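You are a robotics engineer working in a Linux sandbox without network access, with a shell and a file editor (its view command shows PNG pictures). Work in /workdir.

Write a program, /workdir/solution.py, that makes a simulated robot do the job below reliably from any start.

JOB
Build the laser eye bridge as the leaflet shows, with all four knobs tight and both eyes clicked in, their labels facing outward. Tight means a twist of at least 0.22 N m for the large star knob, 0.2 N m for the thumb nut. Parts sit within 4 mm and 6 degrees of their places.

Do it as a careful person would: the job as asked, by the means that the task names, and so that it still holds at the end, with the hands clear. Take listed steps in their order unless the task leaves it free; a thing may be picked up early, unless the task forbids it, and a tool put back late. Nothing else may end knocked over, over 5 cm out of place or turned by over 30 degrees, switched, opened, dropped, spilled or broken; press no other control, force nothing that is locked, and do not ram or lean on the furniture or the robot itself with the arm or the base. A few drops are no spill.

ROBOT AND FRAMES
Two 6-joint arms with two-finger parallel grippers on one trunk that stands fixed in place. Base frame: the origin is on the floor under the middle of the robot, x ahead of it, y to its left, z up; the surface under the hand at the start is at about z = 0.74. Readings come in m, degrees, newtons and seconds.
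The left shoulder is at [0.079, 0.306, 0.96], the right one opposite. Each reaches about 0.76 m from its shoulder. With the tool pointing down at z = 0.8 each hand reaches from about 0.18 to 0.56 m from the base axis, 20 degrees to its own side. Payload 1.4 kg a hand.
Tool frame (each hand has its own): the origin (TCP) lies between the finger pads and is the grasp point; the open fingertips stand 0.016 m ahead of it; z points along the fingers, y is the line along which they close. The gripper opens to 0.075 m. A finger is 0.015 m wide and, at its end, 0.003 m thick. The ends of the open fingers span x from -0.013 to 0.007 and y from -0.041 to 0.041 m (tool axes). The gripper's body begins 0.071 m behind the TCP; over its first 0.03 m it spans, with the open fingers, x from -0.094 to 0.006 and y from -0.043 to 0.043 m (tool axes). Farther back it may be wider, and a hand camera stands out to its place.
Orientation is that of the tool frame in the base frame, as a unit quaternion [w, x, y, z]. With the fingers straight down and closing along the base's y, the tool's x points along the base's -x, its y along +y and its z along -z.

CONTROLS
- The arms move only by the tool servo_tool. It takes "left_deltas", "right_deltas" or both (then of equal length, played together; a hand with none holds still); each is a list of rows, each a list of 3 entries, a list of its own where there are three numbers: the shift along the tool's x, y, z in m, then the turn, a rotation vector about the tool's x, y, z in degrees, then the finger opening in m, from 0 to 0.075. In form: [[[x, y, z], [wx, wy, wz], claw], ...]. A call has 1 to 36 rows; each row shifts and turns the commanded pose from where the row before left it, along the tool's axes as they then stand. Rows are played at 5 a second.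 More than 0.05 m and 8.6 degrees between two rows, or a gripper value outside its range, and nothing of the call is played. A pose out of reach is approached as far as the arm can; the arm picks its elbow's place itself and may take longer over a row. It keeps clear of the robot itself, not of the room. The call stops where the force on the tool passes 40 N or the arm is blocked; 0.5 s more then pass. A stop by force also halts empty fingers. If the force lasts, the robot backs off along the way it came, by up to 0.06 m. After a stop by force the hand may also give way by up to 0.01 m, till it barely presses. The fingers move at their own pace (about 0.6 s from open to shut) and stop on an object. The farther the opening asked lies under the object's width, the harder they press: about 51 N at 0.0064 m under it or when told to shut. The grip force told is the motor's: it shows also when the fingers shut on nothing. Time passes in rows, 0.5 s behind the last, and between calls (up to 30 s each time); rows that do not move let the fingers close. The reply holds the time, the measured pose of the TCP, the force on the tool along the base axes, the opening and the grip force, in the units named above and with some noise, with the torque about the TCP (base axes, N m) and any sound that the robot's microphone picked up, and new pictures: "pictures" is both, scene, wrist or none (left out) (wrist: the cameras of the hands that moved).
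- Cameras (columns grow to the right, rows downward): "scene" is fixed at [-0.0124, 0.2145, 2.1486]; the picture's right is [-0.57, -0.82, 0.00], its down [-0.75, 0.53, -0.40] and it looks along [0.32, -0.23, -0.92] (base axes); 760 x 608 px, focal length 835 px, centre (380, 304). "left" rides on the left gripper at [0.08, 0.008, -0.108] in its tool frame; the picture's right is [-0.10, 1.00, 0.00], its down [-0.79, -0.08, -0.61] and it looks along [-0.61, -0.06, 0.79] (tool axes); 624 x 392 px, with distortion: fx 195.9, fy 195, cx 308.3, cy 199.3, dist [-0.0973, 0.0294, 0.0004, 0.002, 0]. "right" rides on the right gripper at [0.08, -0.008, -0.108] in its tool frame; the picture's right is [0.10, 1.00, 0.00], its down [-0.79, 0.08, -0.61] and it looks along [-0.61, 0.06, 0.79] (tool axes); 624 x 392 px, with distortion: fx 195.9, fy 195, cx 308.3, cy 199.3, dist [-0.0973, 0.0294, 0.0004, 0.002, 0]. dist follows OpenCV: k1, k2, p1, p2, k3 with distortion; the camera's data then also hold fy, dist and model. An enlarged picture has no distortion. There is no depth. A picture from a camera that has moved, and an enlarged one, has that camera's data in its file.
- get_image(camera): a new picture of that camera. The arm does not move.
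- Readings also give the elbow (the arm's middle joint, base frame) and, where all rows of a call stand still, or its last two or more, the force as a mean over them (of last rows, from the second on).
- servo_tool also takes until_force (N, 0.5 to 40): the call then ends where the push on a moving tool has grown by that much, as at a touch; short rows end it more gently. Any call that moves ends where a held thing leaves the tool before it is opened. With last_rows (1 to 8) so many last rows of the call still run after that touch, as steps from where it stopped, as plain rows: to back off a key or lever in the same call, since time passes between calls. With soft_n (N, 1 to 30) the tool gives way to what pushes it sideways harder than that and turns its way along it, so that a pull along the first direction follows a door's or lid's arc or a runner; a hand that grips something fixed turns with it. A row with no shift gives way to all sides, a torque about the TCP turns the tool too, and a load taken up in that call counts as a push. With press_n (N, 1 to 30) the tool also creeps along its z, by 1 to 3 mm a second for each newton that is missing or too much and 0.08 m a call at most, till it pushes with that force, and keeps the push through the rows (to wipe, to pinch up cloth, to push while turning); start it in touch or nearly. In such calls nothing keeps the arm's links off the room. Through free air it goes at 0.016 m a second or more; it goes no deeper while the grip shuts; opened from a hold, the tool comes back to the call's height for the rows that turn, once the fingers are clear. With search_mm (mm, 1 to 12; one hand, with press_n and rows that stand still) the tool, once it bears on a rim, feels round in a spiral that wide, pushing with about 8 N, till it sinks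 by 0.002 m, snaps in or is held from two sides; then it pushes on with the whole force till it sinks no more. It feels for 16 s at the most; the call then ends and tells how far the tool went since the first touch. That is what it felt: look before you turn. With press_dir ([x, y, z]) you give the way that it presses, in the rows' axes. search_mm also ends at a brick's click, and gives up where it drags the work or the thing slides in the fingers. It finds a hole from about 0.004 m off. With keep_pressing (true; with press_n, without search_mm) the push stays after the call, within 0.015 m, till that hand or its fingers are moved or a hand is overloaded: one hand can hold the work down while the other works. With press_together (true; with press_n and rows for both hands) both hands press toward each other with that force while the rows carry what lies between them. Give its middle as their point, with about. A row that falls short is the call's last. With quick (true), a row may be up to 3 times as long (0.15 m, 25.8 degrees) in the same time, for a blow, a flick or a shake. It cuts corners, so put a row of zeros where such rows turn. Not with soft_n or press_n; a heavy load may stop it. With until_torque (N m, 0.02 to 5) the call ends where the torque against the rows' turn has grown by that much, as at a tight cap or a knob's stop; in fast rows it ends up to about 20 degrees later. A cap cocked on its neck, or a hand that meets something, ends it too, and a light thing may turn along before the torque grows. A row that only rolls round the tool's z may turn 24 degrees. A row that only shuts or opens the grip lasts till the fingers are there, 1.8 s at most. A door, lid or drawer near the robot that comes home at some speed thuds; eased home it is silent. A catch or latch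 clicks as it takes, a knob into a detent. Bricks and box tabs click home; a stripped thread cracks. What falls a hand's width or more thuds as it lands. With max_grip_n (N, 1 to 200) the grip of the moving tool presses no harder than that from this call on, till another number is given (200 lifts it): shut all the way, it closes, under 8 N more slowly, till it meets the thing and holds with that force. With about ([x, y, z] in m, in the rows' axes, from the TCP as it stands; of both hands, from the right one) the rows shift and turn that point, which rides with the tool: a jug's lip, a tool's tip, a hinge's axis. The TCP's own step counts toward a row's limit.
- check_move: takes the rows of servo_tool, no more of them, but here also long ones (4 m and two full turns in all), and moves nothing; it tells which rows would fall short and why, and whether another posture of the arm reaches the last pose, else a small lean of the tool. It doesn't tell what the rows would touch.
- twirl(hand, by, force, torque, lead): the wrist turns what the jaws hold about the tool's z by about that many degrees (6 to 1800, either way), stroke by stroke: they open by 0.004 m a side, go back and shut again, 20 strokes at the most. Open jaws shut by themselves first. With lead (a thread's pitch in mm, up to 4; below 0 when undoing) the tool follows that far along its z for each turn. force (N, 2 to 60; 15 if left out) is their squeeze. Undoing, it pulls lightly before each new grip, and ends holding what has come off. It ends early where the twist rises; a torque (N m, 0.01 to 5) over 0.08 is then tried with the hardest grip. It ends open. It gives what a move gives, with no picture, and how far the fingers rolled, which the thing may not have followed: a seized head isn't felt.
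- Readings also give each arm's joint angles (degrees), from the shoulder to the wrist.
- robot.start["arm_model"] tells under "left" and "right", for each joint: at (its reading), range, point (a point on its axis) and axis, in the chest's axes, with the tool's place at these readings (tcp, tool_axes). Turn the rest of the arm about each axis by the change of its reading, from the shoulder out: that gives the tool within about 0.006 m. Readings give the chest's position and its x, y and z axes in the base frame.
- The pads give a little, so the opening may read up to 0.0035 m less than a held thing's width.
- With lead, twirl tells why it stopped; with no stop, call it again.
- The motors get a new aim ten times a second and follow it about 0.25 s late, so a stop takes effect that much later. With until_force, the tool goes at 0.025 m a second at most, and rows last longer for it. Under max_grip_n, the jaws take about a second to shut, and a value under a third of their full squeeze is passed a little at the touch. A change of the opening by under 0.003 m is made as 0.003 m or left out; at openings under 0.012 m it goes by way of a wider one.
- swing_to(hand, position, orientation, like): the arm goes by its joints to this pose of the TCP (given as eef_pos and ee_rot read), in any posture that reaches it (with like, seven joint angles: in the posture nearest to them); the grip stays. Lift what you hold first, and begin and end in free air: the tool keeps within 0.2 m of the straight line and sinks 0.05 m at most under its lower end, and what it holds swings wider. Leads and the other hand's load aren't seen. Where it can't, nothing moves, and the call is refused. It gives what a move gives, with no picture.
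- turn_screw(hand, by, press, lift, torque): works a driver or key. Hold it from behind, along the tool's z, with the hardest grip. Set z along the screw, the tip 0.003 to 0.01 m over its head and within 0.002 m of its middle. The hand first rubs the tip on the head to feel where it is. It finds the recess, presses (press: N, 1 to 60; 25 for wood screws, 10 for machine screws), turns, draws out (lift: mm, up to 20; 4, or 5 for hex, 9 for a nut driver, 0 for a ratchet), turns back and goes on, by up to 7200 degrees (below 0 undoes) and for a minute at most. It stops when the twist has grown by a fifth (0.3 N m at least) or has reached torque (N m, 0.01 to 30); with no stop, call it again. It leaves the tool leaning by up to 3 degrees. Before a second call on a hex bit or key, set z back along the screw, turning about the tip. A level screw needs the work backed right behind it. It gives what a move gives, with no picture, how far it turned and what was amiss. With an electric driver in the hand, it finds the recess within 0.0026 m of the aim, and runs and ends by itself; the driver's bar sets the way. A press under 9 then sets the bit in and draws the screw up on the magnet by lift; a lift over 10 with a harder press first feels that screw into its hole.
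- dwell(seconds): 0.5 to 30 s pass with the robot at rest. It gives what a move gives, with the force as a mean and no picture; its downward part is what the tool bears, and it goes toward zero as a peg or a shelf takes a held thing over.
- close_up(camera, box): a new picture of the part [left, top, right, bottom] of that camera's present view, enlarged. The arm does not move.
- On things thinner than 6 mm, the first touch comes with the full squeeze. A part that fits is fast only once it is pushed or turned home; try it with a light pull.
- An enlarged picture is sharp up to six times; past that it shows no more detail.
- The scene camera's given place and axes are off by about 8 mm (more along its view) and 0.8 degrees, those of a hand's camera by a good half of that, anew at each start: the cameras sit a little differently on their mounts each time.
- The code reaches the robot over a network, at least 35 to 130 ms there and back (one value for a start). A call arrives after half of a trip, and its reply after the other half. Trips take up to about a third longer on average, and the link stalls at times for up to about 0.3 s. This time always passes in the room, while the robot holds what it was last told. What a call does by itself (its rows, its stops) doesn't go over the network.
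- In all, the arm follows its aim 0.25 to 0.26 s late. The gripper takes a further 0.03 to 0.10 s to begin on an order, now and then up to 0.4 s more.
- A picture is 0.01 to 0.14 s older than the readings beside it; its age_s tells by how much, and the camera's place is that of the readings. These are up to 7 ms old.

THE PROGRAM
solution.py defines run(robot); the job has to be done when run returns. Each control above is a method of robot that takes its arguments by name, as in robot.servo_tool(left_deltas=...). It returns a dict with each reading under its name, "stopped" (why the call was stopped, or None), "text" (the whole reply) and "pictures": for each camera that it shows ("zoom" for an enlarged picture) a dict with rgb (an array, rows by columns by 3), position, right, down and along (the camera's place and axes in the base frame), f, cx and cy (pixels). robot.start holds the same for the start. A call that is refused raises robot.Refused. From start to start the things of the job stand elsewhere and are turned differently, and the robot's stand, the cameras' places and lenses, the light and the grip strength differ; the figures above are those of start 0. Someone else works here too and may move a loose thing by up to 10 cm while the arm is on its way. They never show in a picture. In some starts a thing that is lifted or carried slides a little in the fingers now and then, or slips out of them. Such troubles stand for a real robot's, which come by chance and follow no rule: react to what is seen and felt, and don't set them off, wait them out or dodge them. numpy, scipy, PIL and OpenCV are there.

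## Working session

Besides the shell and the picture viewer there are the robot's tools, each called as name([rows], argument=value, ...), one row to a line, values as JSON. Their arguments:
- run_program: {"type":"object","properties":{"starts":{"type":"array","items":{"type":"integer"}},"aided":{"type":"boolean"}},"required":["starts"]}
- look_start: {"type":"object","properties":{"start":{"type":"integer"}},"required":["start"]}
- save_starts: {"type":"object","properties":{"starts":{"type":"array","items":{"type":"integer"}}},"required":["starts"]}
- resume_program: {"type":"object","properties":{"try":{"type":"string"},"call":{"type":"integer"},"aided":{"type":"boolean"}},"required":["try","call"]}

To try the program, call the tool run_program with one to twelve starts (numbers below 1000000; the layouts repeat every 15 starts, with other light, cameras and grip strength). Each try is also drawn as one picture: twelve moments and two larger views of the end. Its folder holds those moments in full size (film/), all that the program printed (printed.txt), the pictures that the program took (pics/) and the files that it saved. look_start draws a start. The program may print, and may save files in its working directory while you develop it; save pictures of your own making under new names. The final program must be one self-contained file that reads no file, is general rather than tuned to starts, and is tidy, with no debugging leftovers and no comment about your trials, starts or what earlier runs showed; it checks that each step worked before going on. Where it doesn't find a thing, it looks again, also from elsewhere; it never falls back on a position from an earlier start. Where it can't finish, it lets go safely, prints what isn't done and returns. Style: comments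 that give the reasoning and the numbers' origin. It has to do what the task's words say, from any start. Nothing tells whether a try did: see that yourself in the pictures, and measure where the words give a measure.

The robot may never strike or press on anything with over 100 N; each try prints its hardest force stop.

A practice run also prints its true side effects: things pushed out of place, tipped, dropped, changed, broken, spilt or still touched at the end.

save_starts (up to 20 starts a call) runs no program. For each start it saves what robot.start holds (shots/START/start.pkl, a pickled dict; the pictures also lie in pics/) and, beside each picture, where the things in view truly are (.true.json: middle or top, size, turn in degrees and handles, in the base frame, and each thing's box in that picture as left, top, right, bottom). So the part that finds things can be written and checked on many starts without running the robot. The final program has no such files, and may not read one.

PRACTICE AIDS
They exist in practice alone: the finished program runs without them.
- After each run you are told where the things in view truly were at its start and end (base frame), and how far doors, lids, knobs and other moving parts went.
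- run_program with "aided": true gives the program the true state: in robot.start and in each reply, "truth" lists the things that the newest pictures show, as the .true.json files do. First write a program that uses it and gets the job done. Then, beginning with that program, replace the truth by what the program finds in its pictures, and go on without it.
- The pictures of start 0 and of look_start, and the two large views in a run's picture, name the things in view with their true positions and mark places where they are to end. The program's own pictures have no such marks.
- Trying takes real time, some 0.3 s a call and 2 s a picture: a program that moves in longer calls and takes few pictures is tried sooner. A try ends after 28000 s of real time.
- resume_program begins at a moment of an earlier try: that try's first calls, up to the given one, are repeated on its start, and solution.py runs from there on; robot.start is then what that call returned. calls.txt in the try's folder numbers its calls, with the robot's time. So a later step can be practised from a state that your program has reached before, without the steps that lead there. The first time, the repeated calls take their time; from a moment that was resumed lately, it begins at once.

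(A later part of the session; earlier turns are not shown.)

```bash
cd /workdir && cat src/30_things.py src/50_bench.py
```

```text
# ----------------------------------------------------------------------------------------------
# The things, in millimetres, as measured on enlarged pictures. Each has its origin at the middle
# of its foot and stands as in the finished bridge: x along the bar, y away from the eyes, z up.
# ----------------------------------------------------------------------------------------------

SOCKET_X, STUD_X, FRAME_Y, POCKET_Y = 125., 45., -22.5, -22.5
PLATE_TOP, FRAME_TOP, SOCKET_FLOOR, SOCKET_TOP = 8., 12.8, 10., 35.9
POST_FOOT, POST_BODY, POST_TOP = 27.2, 111., 154.
SPACER_TOP, BAR_TOP, BAR_STUD_TOP = 18., 16., 28.5
TAB_BOTTOM, TAB_TOP, POCKET_TOP, POCKET_FLOOR = 54.5, 58., 22.1, 3.

# The middle of a finger's rounded end, in the tool frame. A grasp puts this point on the part.
PINCH = np.array([-1.5, 0., 7.]) * MM


def base_shape():
    shape = Shape().mark(rectangle(319, 93.95, PLATE_TOP - 0.7, 0, -7.65), tint=(1, -0.7, 1), weight=0.5)
    shape.solid(np.vstack([rectangle(319, 93.6, z, 0, -7.53) for z in (0, PLATE_TOP - 0.9)]))
    shape.mark(rectangle(119.7, 15.7, PLATE_TOP, 0, 18.05), tint=DARK)                   # the name plate
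    for x in (-SOCKET_X, SOCKET_X):
        shape.block(32, -16, 16, PLATE_TOP, SOCKET_TOP, x).mark(rectangle(15.15, 15.15, SOCKET_TOP, x), weight=0.5)
    outer = np.array([rectangle(149.8, 33.75, z, 0, FRAME_Y) for z in (PLATE_TOP, FRAME_TOP)])
    inner = np.array([rectangle(141.4, 25.3, PLATE_TOP, 0, FRAME_Y), rectangle(142.6, 27.2, FRAME_TOP, 0, FRAME_Y)])
    shape.loft(outer, crease=0, tint=DARK, solid=False)
    walls = unit(np.cross(UP, np.roll(inner[0], -1, 0) - inner[0]))
    shape.edges(inner[0], np.roll(inner[0], -1, 0), walls, -UP, 0, DARK)
    shape.edges(inner[1], np.roll(inner[1], -1, 0), walls, UP, 0, DARK, 0.4)
    for i in range(4):
        shape.solid(np.vstack([outer[:, [i - 1, i]], inner[:, [i - 1, i]]]).reshape(-1, 3))
    return shape


def leaflet_shape():
    """An A3 board that leans back by 34 degrees."""
    back, high = 297 * np.sin(34 * DEG), 297 * np.cos(34 * DEG)
    face = np.array([[-210, 0, 0], [210, 0, 0], [210, back, high], [-210, back, high]])
    foot = rectangle(420, back, 0, 0, back / 2)
    return Shape().mark(face, unit([0, -high, back]), tint=(1, 1, 1)).solid(np.vstack([face, foot]))


def post_shape():
    shape = Shape().loft([circle(18.9, POST_FOOT), circle(18.9, POST_BODY - 0.5), circle(17.9, POST_BODY)], crease=0.3)
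    shape.loft([circle(7.4, POST_BODY), circle(7.4, POST_TOP - 1.5), circle(6, POST_TOP)], 0.3, [0], weight=0.7)
    return shape.loft([rectangle(side, side, z) for side, z in ((8.3, 0), (12, 1.9), (12, POST_FOOT))], skip=[2])


def bar_shape():
    shape = Shape().block(290, -8.9, 8.9, 0, BAR_TOP, crease=0.4)
    for side in (-1, 1):
        shape.mark(circle(9.5, BAR_TOP, side * SOCKET_X), tint=DARK, weight=0.6)
        shape.loft([circle(7.9, z, side * STUD_X) for z in (BAR_TOP, BAR_STUD_TOP)], skip=[0], weight=0.6)
    return shape


def knob_shape(diameter, lobes, tint):
    """A head with six lobes and rounded edges on a bright collar."""
    steps = ((2, 14.2), (0.6, 14.5), (0, 15.2), (0, 24.85), (0.6, 25.55), (2, 25.85))
    shape = Shape().loft([circle(diameter - less, z, lobes=lobes, n=72) for less, z in steps], 0, tint=tint)
    return shape.loft([circle(18.9, 0), circle(18.9, 14)], 0, [1], weight=0.5)


def hanger_shape():
    shape = Shape().block(29.7, -13.35, 13.35, TAB_BOTTOM, TAB_TOP).mark(circle(9.9, TAB_TOP))
    shape.block(29.7, 9.7, 13.35, 43.2, TAB_BOTTOM, skip=[1])
    shape.block(29.7, -13.35, -9.6, POCKET_TOP, TAB_BOTTOM, skip=[0, 1])
    return shape.block(47.2, -35.6, -9.4, 0, POCKET_TOP).mark(rectangle(43.2, 20.2, POCKET_TOP, 0, POCKET_Y))


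def eye_shape():
    rings = [rectangle(39.9 - less, 16.9 - less, z) for less, z in ((2.8, 0), (0, 1.4), (0, 48.6), (2.8, 50))]
    return Shape().loft(rings, 0.3, tint=DARK)


def finger_shape(side):
    """Rows: z, back edge, inner and outer face (from the pad's plane), in the tool frame."""
    rows = ((-51.4, -92, .55, 24), (-37.4, -58, .55, 18.2), (-23.4, -39, .55, 12.3), (-11.4, -28, .55, 7.5),
            (0.6, -20.7, .55, 5.5), (11.6, -11.2, .55, 3.5), (14.6, -5.5, .1, 2))
    rings = [rectangle(5.4 - x, outer - inner, z, (5.4 + x) / 2, side * (inner + outer) / 2)
             for z, x, inner, outer in rows]
    shape = Shape().loft(rings, 0, [0], False, tint=DARK)
    for i in (0, 2, 4):
        shape.solid(np.vstack(rings[i:i + 3]))
    return shape.solid(np.vstack([rectangle(108, 27, z, -48, side * 13.5) for z in (-80, -51)]))


FINGERS = {side: finger_shape(side) for side in (-1, 1)}
PALM = Shape().solid(np.vstack([rectangle(100, 90, z, -42) for z in (-105, -60)]))


def hand_shape(width):
    shape = Shape().add(PALM, np.eye(4))
    for side, finger in FINGERS.items():
        shape.add(finger, shift(y=side * width / 2))
    return shape


def hand_balls(side):
    """Balls that fill the hand: x, y, z and radius, and how far each moves with the opening.

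    Those away from the fingertips are a few millimetres too large, as errors of tilt count more there.
    """
    balls = []
    for z, radius, xs in ((14, 1.5, (4.5, -0.5, -5.5)), (10, 2, (4, -3, -10)), (4, 2.6, (3.5, -6, -15.5)),
                          (-3, 3.2, (3, -9, -20)), (-11, 4.2, (2, -11, -24)), (-20, 6, (1, -15, -31)),
                          (-30, 8.5, (-1, -21, -41)), (-42, 11.5, (-3, -26, -47, -66)),
                          (-56, 14, (-5, -32, -59, -86)), (-71, 15, (-5, -33, -61, -89))):
        balls += [(x, sign * radius, z, radius, sign / 2) for x in xs for sign in (-1, 1)]
    balls += [(x, y, -80, 17, 0) for x in (-7, -34, -61, -88) for y in (-29, 0, 29)]          # palm
    balls += [(-44, 0, z, 35, 0) for z in (-105, -135, -165, -195)] + [(-86, 0, -97, 21, 0)]  # body
    balls += [(x, side * 5, -121, 9, 0) for x in (0, 17, 34, 51, 68)]                         # camera's stalk
    balls += [(86 + x, side * 8 + y, -117 + z, 6, 0)                                          # its cube
              for x, z in ((13, 2), (-2, 13), (-13, -2), (2, -13)) for y in (-9, 9)] + [(86, side * 8, -117, 14, 0)]
    balls = np.array(balls, float)
    return balls[:, :3] * MM, balls[:, 3] * MM, balls[:, 4]


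class Obstacles:
    """Boxes, each with a pose, half sizes, a radius for its upright edges and a skin all round."""

    def __init__(self, rows=()):
        self.rows = list(rows)
        self.back = inverse(np.array([row[0] for row in self.rows]).reshape(-1, 4, 4)).astype(np.float32)
        self.sizes = np.array([row[1:] for row in self.rows], np.float32).reshape(-1, 5)

    def distances(self, points, pick=slice(None)):
        back, sizes = self.back[pick], self.sizes[pick]
        flat = points.reshape(-1, 3).astype(np.float32)
        x, y, z = (np.abs(flat @ back[:, i, :3].T + back[:, i, 3]) - sizes[:, i] for i in range(3))
        side = np.hypot(np.maximum(x + sizes[:, 3], 0), np.maximum(y + sizes[:, 3], 0)) - sizes[:, 3]
        return (np.hypot(np.maximum(side, 0), np.maximum(z, 0)) - sizes[:, 4]).reshape(points.shape[:-1] + (-1,))

    def gap(self, centres, radii):
        """Least free space round each set of balls, counted up to 3 cm."""
        middle = centres.reshape(-1, 3).mean(0)
        near = self.distances(middle) < (length(centres - middle) + radii).max() + 0.03
        if not near.any():
            return np.full(centres.shape[:-2], 0.03)
        return np.minimum((self.distances(centres, near).min(-1) - radii).min(-1), 0.03)


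class Kind:
    """What is known about a sort of thing.

    boxes:  (x, y, z0, z1, size in x, size in y, round) that hold it, for keeping clear
    copies: the turns that leave it the same
    grips:  (pinch point, closing direction, width, cost); the hand may come from any side round
            that direction. Costs count against a plain, firm grasp.
    weight: in newtons, from how far the arm sags under it
    """

    def __init__(self, name, colour, shape, boxes, copies=(np.eye(4),), grips=(), weight=0.3):
        self.name, self.colour, self.shape, self.copies = name, colour, shape, np.array(copies)
        self.weight = weight
        self.boxes = [(shift(x * MM, y * MM, (z0 + z1) / 2 * MM), a / 2 * MM, b / 2 * MM, (z1 - z0) / 2 * MM,
                       is_round * a / 2 * MM) for x, y, z0, z1, a, b, is_round in boxes]
        self.corners = np.vstack(shape.hulls)
        volumes = [a * b * c for _, a, b, c, _ in self.boxes]
        self.middle = np.average([box[0][:3, 3] for box in self.boxes], 0, volumes)
        self.radius = length(self.corners - self.middle).max()
        self.balls = self.fill()
        self.rests = [self.resting(np.eye(4), (0, 0))]
        if grips:
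            self.grasps, self.widths, self.costs = self.all_grasps(grips)
            self.rests = self.all_rests()
            self.steady_rests = [T for T in self.rests if self.tipping_angle(T) > 12 * DEG]

    def obstacles(self, T, skin=0.):
        return [(T @ pose, a, b, c, radius, skin) for pose, a, b, c, radius in self.boxes]

    def fill(self):
        """Points on the thing's hull pieces, 12 mm apart at most."""
        points = []
        for pose, a, b, c, radius in self.boxes:
            steps = [np.linspace(-h, h, 2 + int(h / 0.006)) for h in (a, b, c)]
            grid = np.array(list(itertools.product(*steps)))
            if radius:
                grid[:, :2] = unit(grid[:, :2]) * np.minimum(length(grid[:, :2]), radius)[:, None]
            points.append(place(pose, grid))
        return np.vstack(points)

    def all_grasps(self, grips):
        """Tool poses in the thing's frame, every 5 degrees round each grip, where the hand has room."""
        centres, radii, opens = hand_balls(0)
        body, found = Obstacles(self.obstacles(np.eye(4))), []
        for point, axis, width, cost in grips:
            axis = unit(axis)
            x = unit(np.cross(axis, UP if abs(axis[2]) < 0.9 else [0, 1, 0]))
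            start = frame(np.c_[x, axis, np.cross(x, axis)], np.array(point) * MM)
            poses = start @ turn(1, np.arange(0, 360, 5) * DEG) @ frame(p=-PINCH)
            balls = centres + np.outer(opens * (width + 3) * MM, [0, 1, 0])
            free = body.gap(balls @ np.swapaxes(poses[:, :3, :3], 1, 2) + poses[:, None, :3, 3], radii) > 0
            found += [(pose, width * MM, cost) for pose in poses[free]]
        return (np.array(column) for column in zip(*found))

    def all_rests(self):
        """Poses in which it can lie on the table, with its middle over the origin."""
        hull, ups = ConvexHull(self.corners), []
        for corners, plane in zip(hull.points[hull.simplices], hull.equations):
            sides = np.cross(np.roll(corners, -1, 0) - corners, self.middle - corners) @ plane[:3]
            new = all((self.copies[:, :3, :3] @ up @ -plane[:3]).max() < 0.97 for up in ups)
            if new and (sides.min() > -1e-9 or sides.max() < 1e-9):
                ups.append(-plane[:3])
        return [self.resting(frame(Rotation.align_vectors([UP], [up])[0].as_matrix()), (0, 0))
                for up in sorted(ups, key=lambda up: -up[2])]

    def tipping_angle(self, T):
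        corners, middle = place(T, self.corners), place(T, self.middle)
        foot = ConvexHull(corners[corners[:, 2] < TABLE + 0.2 * MM, :2], qhull_options="QJ")
        return np.arctan2(-(foot.equations @ np.r_[middle[:2], 1]).max(), middle[2] - TABLE)

    def resting(self, T, xy):
        """On the table, turned as T and with its middle over xy."""
        R = T[:3, :3]
        return frame(R, np.r_[np.asarray(xy)[:2] - (R @ self.middle)[:2], TABLE - (self.corners @ R[2]).min()])

    def headings(self, T, step):
        """Turns about the upright, in steps, that make T look different."""
        alike = (self.copies[:, :3, :3] @ T[2, :3] @ T[2, :3] > 0.999).sum()
        return np.arange(0, 2 * np.pi / alike - 1e-6, step)


def turns(count):
    return turn(2, np.arange(count) * 2 * np.pi / count)


def level_axis(degrees):
    return np.array([np.cos(degrees * DEG), np.sin(degrees * DEG), 0.])


def both_ways(grips):
    return [(point, sign * np.array(axis), width, cost) for point, axis, width, cost in grips for sign in (1, -1)]


def knob_kind(name, colour, diameter, lobes, flats, tint):
    return Kind(name, colour, knob_shape(diameter, lobes, tint),
                [(0, 0, 0, 14, 19, 19, True), (0, 0, 14, 26.5, flats + 1, flats + 1, True)], turns(6),
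                [((0, 0, 21), Y, flats, 0), ((0, 0, 15), Y, flats, 1), ((0, 0, 20), X, diameter, 1.5),
                 ((0, 4, 20), X, diameter, 1.7), ((0, -4, 20), X, diameter, 1.7)])


X, Y = level_axis(0), level_axis(90)
BASE = Kind("base", "grey", base_shape(),
            [(0, -7.5, 0, PLATE_TOP, 320, 94, False), (0, FRAME_Y, 0, FRAME_TOP, 150, 34, False)]
            + [(x, 0, 0, SOCKET_TOP, 32, 32, False) for x in (-SOCKET_X, SOCKET_X)]
            + [(x, y, 0, 13, 10, 10, True) for x in (-149, 149) for y in (-44, 29)])
# As an obstacle the leaning board is a stair of boxes.
LEAFLET = Kind("leaflet", "grey", leaflet_shape(),
               [(0, 85 + z / 3, z, z + 15, 424, 170 - z / 1.5, False) for z in range(0, 120, 15)]
               + [(0, 125, 120, 250, 424, 90, False)])
RACK_HOLES = [shift(x * MM, 0, 6 * MM) for x in (-30, 30)]
RACK = Kind("rack", "grey", Shape().block(120.5, -30.2, 30.2, 0, 31.3), [(0, 0, 0, 32, 121, 61, False)], turns(2))
# A pinch point 13 mm over the table keeps the fingertips 2 mm off it at any tilt. The strip is
# taken higher, to clear its frame. Grips off a round part's axis are for when it has fallen over.
STRIP = Kind("reflector strip", "orange", Shape().block(140, -12.05, 12.05, 0, 15, crease=0.5, tint=(1, -0.3, -0.7)),
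             [(0, 0, 0, 15, 140, 24, False)], turns(2),
             [((x, 0, z), Y, 24, abs(x) / 60 + extra) for x in (-55, -35, -18, 0, 18, 35, 55)
              for z, extra in ((16, 0), (13, 0.2), (2, 0.2))]
             + both_ways([((x, y, 7.5), UP, 15, 0.3) for x in (-50, 0, 50) for y in (-4, 4)]))
POST = Kind("post", "grey", post_shape(),
            [(0, 0, 0, POST_FOOT, 12, 12, False), (0, 0, POST_FOOT, POST_BODY, 19, 19, True),
             (0, 0, POST_BODY, POST_TOP, 8, 8, True)], turns(4),
            [(88 * UP + off * level_axis(a + 90), level_axis(a), 19, abs(off) / 4)
             for a in range(0, 90, 10) for off in (0, -4, 4)], 2.2)
SPACER = Kind("spacer", "blue",
              Shape().loft([circle(23, 0), circle(23, SPACER_TOP)], 0.5, tint=(-0.6, -0.4, 1))
              .mark(circle(9, SPACER_TOP), tint=DARK).mark(circle(9, 0)[::-1], -UP, tint=DARK),
              [(0, 0, 0, SPACER_TOP, 23, 23, True)],
              [*turns(36), *turns(36) @ about([0, 0, SPACER_TOP / 2 * MM], turn(0, np.pi))],
              [((0, 0, 13), Y, 23, 0), ((-3, 0, 11), Y, 23, 0.7), ((3, 0, 11), Y, 23, 0.7)])
# The bar often lies across the arm's reach, where only its round studs can be gripped.
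BAR = Kind("cross bar", "grey", bar_shape(),
           [(0, 0, 0, BAR_TOP, 290, 18, False)] + [(x, 0, BAR_TOP, BAR_STUD_TOP, 8, 8, True) for x in (-STUD_X, STUD_X)],
           turns(2),
           [((x, 0, 13), Y, 18, abs(x) / 25) for x in (-15, 0, 15)]
           + both_ways([((0, y, 8), UP, 16, 0.3) for y in (-4, 4)])
           + [((STUD_X, 0, BAR_TOP + 12), level_axis(a), 8, 1 + abs(np.sin(a * DEG))) for a in range(0, 360, 10)], 2.2)
STAR_KNOB = knob_kind("star knob", "grey", 37.9, 2.79, 35.2, DARK)
THUMB_NUT = knob_kind("thumb nut", "red", 26.7, 2., 24.2, (1, -1, -0.5))
HANGER = Kind("hanger", "grey", hanger_shape(),
              [(0, POCKET_Y, 0, POCKET_TOP, 47.2, 26.2, False), (0, -11.5, POCKET_TOP, TAB_TOP, 30, 4, False),
               (0, 0, TAB_BOTTOM, TAB_TOP, 30, 27, False), (0, 11.5, 43, TAB_TOP, 30, 4, False)],
              grips=both_ways([((0, -12, 59), X, 30, 0), ((0, -6, 53), X, 30, 0.2), ((0, 0, 54), Y, 27, 0.2)]
                              + [((0, y, z), X, 47.2, 0.4) for y, z in ((POCKET_Y, 14), (-17, 11), (-28, 11))]
                              + [((x, POCKET_Y, 12), Y, 26.2, 0.6) for x in (-22, 22)]))
EYE = Kind("laser eye", "grey", eye_shape(), [(0, 0, 0, 50, 40, 17, False)],
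           grips=both_ways([((0, y, z), X, 40, 0) for y in (-4.5, 4.5) for z in (7, 25, 43)]
                           + [((x, y, 25), UP, 50, 0.2) for y in (-4.5, 4.5) for x in (-13, 0, 13)]
                           + [((x, 0, z), Y, 17, 0.1) for x, z in ((0, 8), (0, 42), (-12, 25), (12, 25))]))


# ----------------------------------------------------------------------------------------------
# The bench: what stands where, looking at it, and moving through it
# ----------------------------------------------------------------------------------------------

PARTS = {BAR: 1, STRIP: 1, POST: 2, HANGER: 2, EYE: 2, STAR_KNOB: 2, THUMB_NUT: 2, SPACER: 2}
FURNITURE = [(shift(0.5, 0, TABLE - 0.5), 2, 2, 0.5, 0, 0),           # the table
             (shift(0, 0, 0.8), 0.165, 0.47, 0.1, 0, 0)]              # the stand that carries the arms
# Until the table is surveyed, the hands stay over the height of a post and short of the leaflet's top.
UNSURVEYED = [(shift(0.6, 0, TABLE), 0.45, 1, 0.165, 0, 0), (shift(1, 0, TABLE), 0.25, 1, 0.26, 0, 0)]
BERTH = 0.02                    # kept from everything in transit; the arm cuts corners by about half of it


class Thing:
    """A thing and its pose. It is loose while it is a part that is not built in yet."""

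    def __init__(self, kind, T):
        self.kind, self.T, self.loose = kind, T, kind in PARTS

    @property
    def middle(self):
        return place(self.T, self.kind.middle)


class SceneCamera:
    name = "scene"

    def __init__(self, robot):
        self.camera_pose = given_pose(robot.start["pictures"]["scene"])
        self.lens = self.view(robot.start["pictures"]["scene"])

    def view(self, picture):
        return View(picture, self.name, self.camera_pose)


class Bench:
    def __init__(self, robot):
        self.robot, self.scene = robot, SceneCamera(robot)
        self.arms = [Arm(robot, "left"), Arm(robot, "right")]
        self.things, self.unknown = [], UNSURVEYED
        self.chance = np.random.default_rng(0)

    def all_of(self, kind):
        return [thing for thing in self.things if thing.kind is kind]

    def around(self, point, radius, without=()):
        """Shapes and poses of the things that come within `radius` of a point."""
        return [(thing.kind.shape, thing.T) for thing in self.things
                if thing not in without and length(thing.middle - point) < radius + thing.kind.radius]

    # -- pictures ------------------------------------------------------------------------------

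    def look(self, camera, points=None, margin=0.):
        """A new picture, enlarged round the given points if there are any."""
        if points is None:
            picture = self.robot.get_image(camera=camera.name)["pictures"][camera.name]
        else:
            lens = camera.lens
            lens.T = camera.camera_pose
            pixels = np.clip(lens.project(points)[0], 0, lens.size)
            low, high = pixels.min(0), pixels.max(0)
            size = (high - low + 2 * lens.pixels(np.mean(points, 0), margin)) / lens.size
            size = np.clip(size.max(), 1 / 6, 0.98) * lens.size            # sharp up to six times
            corner = np.clip((low + high - size) / 2, 0, lens.size - size)
            box = [int(value) for value in (*corner, *(corner + size))]
            picture = self.robot.close_up(camera=camera.name, box=box)["pictures"]["zoom"]
        view = camera.view(picture)
        for arm in self.arms:
            if arm is not camera:
                centres, radii = arm.all_balls()
                view.paint_balls(view.mask, centres, radii + 0.01)
        return view

    # -- moving --------------------------------------------------------------------------------

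    def obstacles(self, without=(), arm=None):
        """All but the given things; for an arm, also the other arm."""
        rows = FURNITURE + self.unknown
        for thing in self.things:
            if thing not in without and all(thing is not each.held for each in self.arms):
                rows = rows + thing.kind.obstacles(thing.T, 0 if thing.kind in PARTS or thing.kind is BASE else 3 * MM)
        for other in self.arms:
            if arm is not None and other is not arm:
                centres, radii = other.all_balls()
                rows = rows + [(frame(p=centre), 0, 0, 0, 0, radius + 0.02)
                               for centre, radius in zip(centres, radii) if radius > 0.03]
                rows.append((other.tool @ shift(z=-0.05), 0.1, 0.07, 0.07, 0, 0))
        return Obstacles(rows)

    def route(self, arm, goal, width, berth=BERTH):
        """Joint-space corners of a free way to `goal`: direct, else over raised or random waypoints."""
        obstacles, load = self.obstacles(arm=arm), arm.load
        ends = np.array([arm.aim, goal])
        tips, gaps = arm.true.tool(ends)[:, :3, 3], obstacles.gap(*arm.balls(ends, width, load))
        checked = {}

        def free(a, b):
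            key = (a.tobytes(), b.tobytes())
            if key not in checked:
                path = np.linspace(a, b, 3 + int(np.abs(b - a) @ [1, 1, 1, 0.6, 0.6, 0.3] / (2 * DEG)))
                # Near a tight end the berth may be less; it has to widen on the way out.
                away = length(arm.true.tool(path)[:, None, :3, 3] - tips)
                need = np.minimum((gaps + 0.2 * np.maximum(away - 0.02, 0)).min(1), berth) - 2 * MM
                checked[key] = all((obstacles.gap(*arm.balls(path[part::4], width, load)) >= need[part::4]).all()
                                   for part in (2, 0, 1, 3) if part < len(path))
            return checked[key]

        def raised(links):
            moves = [(0, 0), (7, 0), (15, 0), (15, 20), (28, 0), (28, 25), (42, 15)]
            return [np.clip(links + np.array([0, -up - back, back, up, 0, 0]) * DEG,
                            np.minimum(links, JOINT_LOW), np.maximum(links, JOINT_HIGH)) for up, back in moves]

        starts, finishes = ([via for via in raised(end) if free(end, via)] for end in ends)
        pairs = sorted(itertools.product(starts, finishes), key=lambda pair: length(np.array(pair) - ends).sum())
        for a, b in pairs:
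            if free(a, b):
                return [ends[0], a, b, goal]
        for _ in range(60 if pairs else 0):
            a, b = pairs[self.chance.integers(len(pairs))]
            via = np.clip((a + b) / 2 + self.chance.normal([0, -20, 10, 0, 0, 0], 20) * DEG, JOINT_LOW, JOINT_HIGH)
            if free(a, via) and free(via, b):
                return [ends[0], a, via, b, goal]
        if berth > BERTH / 3:
            return self.route(arm, goal, width, berth / 2)
        raise Mishap("there is no free way for the %s hand" % arm.name)

    def go(self, arm, goal, opening=None, pace=1.):
        """Takes an arm to the given links, after the other has made room."""
        for other in self.arms:
            if other is not arm and goal is not arm.home:
                self.park(other)
        if not arm.held and opening is not None and opening < arm.opening:
            arm.grip(opening)
        stopped = arm.follow(arm.paced(self.route(arm, goal, arm.width), pace))
        if stopped:
            raise Mishap("the %s hand was stopped on its way: %s" % (arm.name, stopped))
        if not arm.held and opening is not None and opening > arm.opening:
            arm.grip(opening)

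    def park(self, arm):
        if np.abs(arm.links - arm.home).max() > 5 * DEG:
            self.go(arm, arm.home)
```

```bash
cd /workdir && cat src/57_calibrate.py src/60_plan.py
```

```text
# ----------------------------------------------------------------------------------------------
# Calibration, on the hands' own fingers and on the base
# ----------------------------------------------------------------------------------------------

Sighting = namedtuple("Sighting", "arm links seen weights")     # `seen`: a pose in the camera's frame


def weights_of(covariance, floor):
    return np.linalg.inv(np.linalg.cholesky(covariance + np.diag(floor ** 2)))


class Calibrator:
    def __init__(self, bench):
        self.bench, self.base = bench, bench.all_of(BASE)[0]
        self.first_guess, self.fingers, self.sightings = self.base.T, [], []

    def run(self):
        bench = self.bench
        for arm in bench.arms:
            for opening in (0.025, OPEN):
                arm.grip(opening)
                self.see_fingers(arm)
            self.solve()
            pending = []
            for links in self.stops(arm, 14):
                bench.go(arm, links)
                points = place(self.base.T, BASE.balls[::20])
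                pending.append((arm.links, bench.look(arm, points, 0.015 if self.count(arm) else 0.05)))
                while pending and self.see_base(arm, *pending[-1]):
                    pending.pop()
                if self.count(arm) >= 9:
                    break
            if self.count(arm) < 5:
                raise GiveUp("the %s hand cannot make out the base" % arm.name)
            bench.park(arm)
        self.register_scene()

    def count(self, arm):
        return sum(sighting.arm is arm for sighting in self.sightings)

    def see_fingers(self, arm):
        tool = arm.tool
        view = self.bench.look(arm, place(tool, rectangle(0.03, arm.width, -0.005)), 0.025)
        view.T, view.mask[:] = arm.true.mount, 0
        shape = Shape()
        for side, finger in FINGERS.items():
            shape.add(finger, shift(y=side * arm.width / 2))
        guesses = [frame(p=far * view.T[:3, 2]) for far in np.arange(-12, 13, 3) * MM]
        found = locate(shape, guesses, [view], 0.016, spread(8, 0.5), level=False)
        if found.quality > FOUND:
            self.fingers.append(Sighting(arm, None, inverse(view.T) @ found.T,
                                         weights_of(found.covariance, spread(0.15, 0.15))))
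            self.solve()

    def stops(self, arm, count):
        """Postures, as unlike each other as can be, from which the hand sees the base."""
        chance, base, n = self.bench.chance, self.base.T, 4000
        tips = base[:3, 3] + chance.uniform([-0.3, -0.3, 0.19], [0.05, 0.3, 0.3], (n, 3))
        heading = np.arctan2(*(base[:3, 3] - tips)[:, 1::-1].T)
        heading, tilt, lean = (np.c_[heading, np.zeros((n, 2))]
                               + chance.uniform([-50, -25, -25], [50, 50, 25], (n, 3)) * DEG).T
        tools = frame(p=tips) @ pointing(heading, tilt) @ turn(0, lean)
        links = arm.true.links(tools)
        good = (room(links) > 6 * DEG) & (np.abs(links[:, 5]) < 85 * DEG) & (links[:, 1] > -15 * DEG)
        good[good] = arm.sees(tools[good], place(base, BASE.balls[::20]), OPEN).mean(1) > 0.8
        good[good] = self.bench.obstacles(arm=arm).gap(*arm.balls(links[good], OPEN)) > 0.028
        links = links[good]
        chosen = [links[length(links - links.mean(0)).argmin()]]
        while len(chosen) < count:
            chosen.append(links[length(links[:, None] - chosen).min(1).argmax()])
        first, rest = chosen[:1], chosen[1:9]
        while rest:                         # the first nine in a short tour
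            first.append(rest.pop(np.argmin(length(np.array(rest) - first[-1]))))
        return first + chosen[9:]

    def see_base(self, arm, links, view):
        view.T = arm.true.tool(links) @ arm.true.mount
        middle, sigma = self.base.T[:3, 3], spread(30, 5)
        found = steady_fit(BASE.shape, self.base.T, [view], sigma)
        if found.quality < 0.85:
            sight = unit(middle - view.T[:3, 3])
            guesses = [frame(p=far * sight) @ about(middle, turn(2, heading)) @ self.base.T
                       for far in (-0.02, -0.01, 0, 0.01, 0.02) for heading in np.arange(-6, 7, 1.5) * DEG]
            found = max([found] + [steady_fit(BASE.shape, T, [view], sigma)
                                   for T in seek(BASE.shape, guesses, view, 0.06, level=False, step=3)[:5]],
                        key=lambda each: each.quality)
        if found.quality > 0.72:
            self.sightings.append(Sighting(arm, links, inverse(view.T) @ found.T,
                                           weights_of(found.covariance, spread(0.25, 0.08))))
            self.solve()
        return found.quality > 0.72

    def solve(self):
        """The errors of both arms, and the place of the base, that best explain all that was seen."""
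        arms, size = self.bench.arms, 6 * len(ERRORS)

        def base_pose(x):
            return (shift(*self.first_guess[:2, 3] + 0.015 * x[-3:-1], TABLE)
                    @ turn(2, np.arctan2(*self.first_guess[1::-1, 0]) + 1.5 * DEG * x[-1]))

        def misfits(x):
            rows, base = [x], base_pose(x)
            for arm, part in zip(arms, (x[:size], x[size:2 * size])):
                true = Calibration(arm.shoulder, arm.camera, part)
                rows += [each.weights @ difference(np.eye(4), true.mount @ each.seen)
                         for each in self.fingers if each.arm is arm]
                own = [each for each in self.sightings if each.arm is arm]
                if own:
                    cameras = true.tool(np.array([each.links for each in own])) @ true.mount
                    rows += [each.weights @ difference(base, T @ each.seen) for each, T in zip(own, cameras)]
            return np.concatenate(rows)

        start = np.r_[arms[0].true.x, arms[1].true.x, 0, 0, 0]
        x = least_squares(misfits, start, loss="soft_l1", f_scale=2, ftol=1e-4).x
        arms[0].calibrate(x[:size])
        arms[1].calibrate(x[size:2 * size])
        self.base.T = base_pose(x)
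        return misfits(x)

    def register_scene(self):
        scene = self.bench.scene
        view = self.bench.look(scene, place(self.base.T, BASE.corners), 0.05)
        starts = seek(BASE.shape, about(self.base.T[:3, 3], turn(2, np.arange(-2, 3) * DEG)) @ self.base.T, view, 0.05)
        fits = [fit(BASE.shape, self.base.T, [view], spread([12, 12, 15], 0.8), reach, axes=view.T, start=T)
                for T in starts[:2] for reach in (SHORT_REACH, LONG_REACH)]
        found = max(fits, key=lambda each: each.quality, default=None)
        if found and found.quality > FOUND:
            scene.camera_pose = self.base.T @ inverse(found.T) @ view.T


# ----------------------------------------------------------------------------------------------
# Planning: which hand takes a thing how, and where it is set down on the way
# ----------------------------------------------------------------------------------------------

LIFT = 0.035                    # a hand comes down on a thing, and leaves with it, straight over this height
LEAD_IN = np.array([0., -8., 10.]) * MM         # where a part arrives, from its first touch with its seat
FIRST_TURN = 70 * DEG           # a knob is turned this far onto its thread before it is let go
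REGRASP = 4.                    # the cost of setting a thing down and taking it anew
# Ways to close on a thing: skew about the upright and lean of the jaws (degrees), room between them
# (mm), cost. Jaws that are askew turn the thing or hold it by their edges, which is good enough to fetch it.
CLOSINGS = [(0, 0, 18, 0.), (0, 0, 9, 0.6)] + [
    (sign * skew, sign * lean, spare, cost) for sign in (-1, 1) for skew, lean, spare, cost
    in ((10, 0, 20, 1.5), (20, 0, 30, 3.), (35, 0, 45, 5.), (50, 0, 60, 8.), (0, 10, 14, 3.), (0, 20, 16, 6.))]
RELEASE = 12 * MM               # room between the jaws on letting go

Choice = namedtuple("Choice", "cost arm tool opening")


class Seat:
    """Where a part belongs, in millimetres from the base's origin.

    depth:    its way down from the first touch
    supports: the kinds by whose outlines the seat is measured; the part goes in or on the first
    marks:    the points of the part that touch first
    """

    def __init__(self, kind, where, depth, supports, marks=((0, 0, 0),)):
        self.kind, self.local, self.depth, self.supports = kind, frame(p=np.array(where) * MM), depth * MM, supports
        self.marks = np.array(marks) * MM
        self.screwed = kind in (STAR_KNOB, THUMB_NUT)
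        # How well the part is lined up. The gaps are 1.5 mm a side at the least, counting the chamfers.
        twist = 0.3 if len(marks) > 1 else 20 if len(kind.copies) > 4 else 1.5
        self.tolerance = spread([0.6, 0.6, 1.5], [1.3, 1.3, twist])
        # A hanger's web is laid against the bar, which lines up its hole and its lip.
        self.bias = shift(y=1.5 * MM if kind is HANGER else 0)
        self.thing, self.done, self.failures = None, False, 0

    def poses(self, base):
        """The part's poses there that count as the same; a knob may start at any angle."""
        return base @ self.local @ (turns(36) if self.screwed else self.kind.copies)

    def motions(self, base):
        """How the part moves about there, in the world's axes."""
        motions = [shift(z=self.depth), frame(p=base[:3, :3] @ LEAD_IN + self.depth * UP), np.eye(4)]
        if self.screwed:
            motions += [about((base @ self.local)[:3, 3], turn(2, -FIRST_TURN * share)) for share in (0.5, 1)]
        return np.array(motions)


def leaflet_steps():
    """The seats in the leaflet's order."""
    post, spacer = SOCKET_FLOOR + POST_TOP, SOCKET_FLOOR + POST_BODY
    bar = spacer + SPACER_TOP
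    top, hanger = bar + BAR_TOP, bar + BAR_TOP - TAB_BOTTOM
    sides = (1, -1)             # first the side away from the rack, so that no post stands in the other's way
    return [Seat(STRIP, (0, FRAME_Y, PLATE_TOP), FRAME_TOP - PLATE_TOP, [BASE], [(-55, 0, 0), (55, 0, 0)]),
            *(Seat(POST, (s * SOCKET_X, 0, SOCKET_FLOOR), SOCKET_TOP - SOCKET_FLOOR, [BASE]) for s in sides),
            *(Seat(SPACER, (s * SOCKET_X, 0, spacer), post - spacer, [POST]) for s in sides),
            Seat(BAR, (0, 0, bar), post - bar, [POST, SPACER], [(s * SOCKET_X, 0, 0) for s in sides]),
            *(Seat(STAR_KNOB, (s * SOCKET_X, 0, top), post - top, [POST, SPACER, BAR]) for s in sides),
            *(Seat(HANGER, (s * STUD_X, 0, hanger), BAR_STUD_TOP - BAR_TOP, [BAR], [(0, 0, TAB_BOTTOM)])
              for s in sides),
            *(Seat(THUMB_NUT, (s * STUD_X, 0, hanger + TAB_TOP), bar + BAR_STUD_TOP - hanger - TAB_TOP, [BAR, HANGER])
              for s in sides),
            *(Seat(EYE, (s * STUD_X, POCKET_Y, hanger + POCKET_FLOOR), POCKET_TOP - POCKET_FLOOR, [HANGER])
              for s in sides)]


def strain(arm, tools, openings, motions, obstacles=None, fine=False):
    """How awkward each tool pose is, with the given motions round it; infinite where it cannot be done."""
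    shape, tools = tools.shape[:-2], tools.reshape(-1, 4, 4)
    cost = np.full(len(tools), np.inf)
    live = np.flatnonzero(tools[:, 2, 2] < -np.cos(68 * DEG))
    links = arm.true.links(motions[:, None] @ tools[live])
    spare = room(links).min(0)
    live, links, spare = live[spare > 0], links[:, spare > 0], spare[spare > 0]
    openings = np.broadcast_to(openings, shape).ravel()[live]
    heights = tools[live, 2, :3] @ arm.centres.T + np.outer(tools[live, 2, 1] * openings, arm.opens) - arm.radii
    clear = heights.min(1) + tools[live, 2, 3] > TABLE + 0.5 * MM
    live, links, spare, openings = live[clear], links[:, clear], spare[clear], openings[clear]
    # Best is an arm that is far from its limits, hardly leans its tool, and keeps its wrist straight.
    cost[live] = (1.5 * np.exp(-spare / (7 * DEG)) + 2 * (1 + tools[live, 2, 2])
                  + (links[0] / (90 * DEG)) ** 2 @ [0.3, 0.5, 0, 0, 0.6, 0.4])
    # The straighter the elbow, the more a millimetre's rounding of the command stirs the joints.
    bend = links[0, :, 2] - ELBOW_STRAIGHT
    cost[live] += (np.maximum(70 * DEG - bend, 0) / (12 * DEG if fine else 25 * DEG)) ** 2
    if obstacles is not None and len(live):
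        gap = obstacles.gap(*arm.balls(links, openings)).min(0)
        cost[live] += np.where(gap > 0.5 * MM, 2.5 * np.exp(-np.abs(gap) / (3 * MM)), np.inf)
    return cost.reshape(shape)


class Plan:
    """The cheapest way to bring a thing to its seat.

    Each resting place gets the cost of the rest of the way from there. Places on the table are
    checked against their neighbours only once a way leads over them.
    """

    def __init__(self, bench, thing, seat, without=(), extra=()):
        self.bench, self.thing, self.kind = bench, thing, thing.kind
        # The first obstacle is the table, which fingertips may come closer to than to anything else.
        self.obstacles = obstacles = Obstacles(bench.obstacles([thing, *without]).rows[1:] + list(extra))
        base = bench.all_of(BASE)[0].T
        self.places, self.motions = [seat.poses(base)], [seat.motions(base)]      # the seat is place 0
        self.costs = np.array([[self.row(arm, 0, obstacles)] for arm in bench.arms])
        self.checked, self.togo, self.onward = {(0, 0), (1, 0)}, np.zeros(1), np.zeros((1, 2), int)
        self.fees = [0.]

    def row(self, arm, index, obstacles=None):
        tools = self.places[index][:, None] @ self.kind.grasps
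        return strain(arm, tools, self.kind.widths + RELEASE, self.motions[index], obstacles, index == 0).min(0)

    def add_places(self):
        """Free patches of the table between robot and base, and all ways to lie steadily on them."""
        kind, obstacles = self.kind, self.obstacles
        spots = np.array(list(itertools.product(np.arange(0.25, 0.48, 0.02), np.arange(-0.46, 0.47, 0.02), [TABLE])))
        free = np.minimum(obstacles.distances(spots + 0.01 * UP).min(1), kind.radius + 0.07) - 0.05 * np.abs(spots[:, 1])
        for _ in range(7):
            spot = spots[free.argmax()]
            free[length(spots - spot) < 0.09] = -1
            for rest in kind.steady_rests:
                for heading in kind.headings(rest, 20 * DEG):
                    T = kind.resting(turn(2, heading) @ rest, spot)
                    if obstacles.gap(place(T, kind.balls), 0) > 0.018:
                        self.places.append(T @ kind.copies)
                        self.motions.append(shift(z=np.array([0, LIFT])))
                        self.fees.append(REGRASP + (rest is not kind.rests[0]))
        more = [[self.row(arm, index) for index in range(1, len(self.places))] for arm in self.bench.arms]
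        self.costs = np.concatenate([self.costs, np.reshape(more, (2, -1, len(kind.grasps)))], 1)
        self.settle_costs()

    def settle_costs(self):
        """`togo`: the cost from each place to the seat; `onward`: by which arm and to which place."""
        count = len(self.places)
        self.togo = np.r_[0, np.full(count - 1, np.inf)]
        for _ in range(3):
            ahead = self.costs + self.togo[:, None]
            ways = (self.costs + (ahead.min(1) + self.kind.costs)[:, None]).swapaxes(0, 1).reshape(count, -1)
            sides, grasps = np.divmod(ways.argmin(1), len(self.kind.grasps))
            self.togo = np.r_[0, ways.min(1)[1:]] + self.fees
            self.onward = np.c_[sides, ahead.argmin(1)[sides, grasps]]

    def confirmed(self, side, index):
        """Checks the way on from setting the thing down at a place. False if that has changed the costs."""
        stops = [(side, index)]
        while index and len(stops) < 9:
            side, after = self.onward[index]
            stops, index = stops + [(side, index), (side, after)], after
        new = set(stops) - self.checked
        for side, index in new:
            self.costs[side, index] = self.row(self.bench.arms[side], index, self.obstacles)
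        self.checked |= new
        if new:
            self.settle_costs()
        return not new

    def takings(self):
        """For each arm, closing and grasp: the cost of taking the thing where it lies, and the best tool pose."""
        kind, thing = self.kind, self.thing
        tools = thing.T @ kind.copies[:, None] @ kind.grasps
        pinches, body = (tools @ frame(p=PINCH))[..., :3, 3], Obstacles(kind.obstacles(thing.T))
        motions, every = shift(z=np.array([0, LIFT / 2, LIFT])), np.arange(len(kind.grasps))
        costs, poses = [], []
        for arm, (skew, lean, spare, extra) in itertools.product(self.bench.arms, CLOSINGS):
            openings = np.minimum(kind.widths + spare * MM, OPEN)
            twist = Rotation.from_rotvec((skew * UP + lean * np.cross(UP, tools[..., :3, 1])).reshape(-1, 3) * DEG)
            skewed = (shift(z=openings / 2 * np.sin(abs(lean) * DEG))
                      @ about(pinches, frame(twist.as_matrix()).reshape(tools.shape)) @ tools)
            cost = strain(arm, skewed, openings, motions, self.obstacles)
            live = np.isfinite(cost)
            if (skew or lean) and live.any():
                balls = arm.balls(arm.true.links(skewed[live]), np.broadcast_to(openings, live.shape)[live])
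                cost[live] += np.where(body.gap(*balls) > 2.5 * MM, 0, np.inf)
            costs.append(cost.min(0) + extra + kind.costs)
            poses.append(skewed[cost.argmin(0), every])
        return np.reshape(costs, (2, len(CLOSINGS), -1)), np.reshape(poses, (2, len(CLOSINGS), -1, 4, 4))

    def pick(self, to_table=False):
        """The best way to take the thing now. With `to_table` it is not to go to its seat yet."""
        costs, tools = self.takings()
        rough = np.array([to_table or max(abs(skew), abs(lean)) > 10 for skew, lean, _, _ in CLOSINGS])
        while True:
            ahead = (self.costs + self.togo[:, None])[:, None].repeat(2, 1)
            ahead[:, 1, 0] = np.inf
            total = costs + ahead.min(2)[:, rough.astype(int)]
            best = side, closing, grasp = np.unravel_index(total.argmin(), total.shape)
            if len(self.places) == 1 and total[best] > REGRASP + 3 and np.isfinite(costs).any():
                self.add_places()
                if len(self.places) > 1:
                    continue
            if np.isinf(total[best]) or self.confirmed(side, ahead[side, int(rough[closing]), :, grasp].argmin()):
                opening = min(self.kind.widths[grasp] + CLOSINGS[closing][2] * MM, OPEN)
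                return Choice(total[best], self.bench.arms[side], tools[best], opening)

    def put(self, arm, to_table=False):
        """The best place for the thing as it now sits in the hand: its index and the thing's pose there."""
        grasp, side = inverse(arm.in_hand), self.bench.arms.index(arm)

        def costs_at(index, obstacles=None):
            return strain(arm, self.places[index] @ grasp, arm.width + RELEASE, self.motions[index], obstacles, index == 0)

        options = [costs_at(0, self.obstacles) + (np.inf if to_table else 0)]
        if len(self.places) == 1 and options[0].min() > REGRASP + 3:
            self.add_places()
        options += [costs_at(index) for index in range(1, len(self.places))]
        exact = {0}
        while True:
            total = np.array([option.min() for option in options]) + self.togo
            index = total.argmin()
            if np.isinf(total[index]):
                raise Mishap("there is no place for the %s" % self.kind.name)
            if index not in exact:
                options[index] = costs_at(index, self.obstacles)
                exact.add(index)
            elif self.confirmed(side, index):
                return index, self.places[index][options[index].argmin()]
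```

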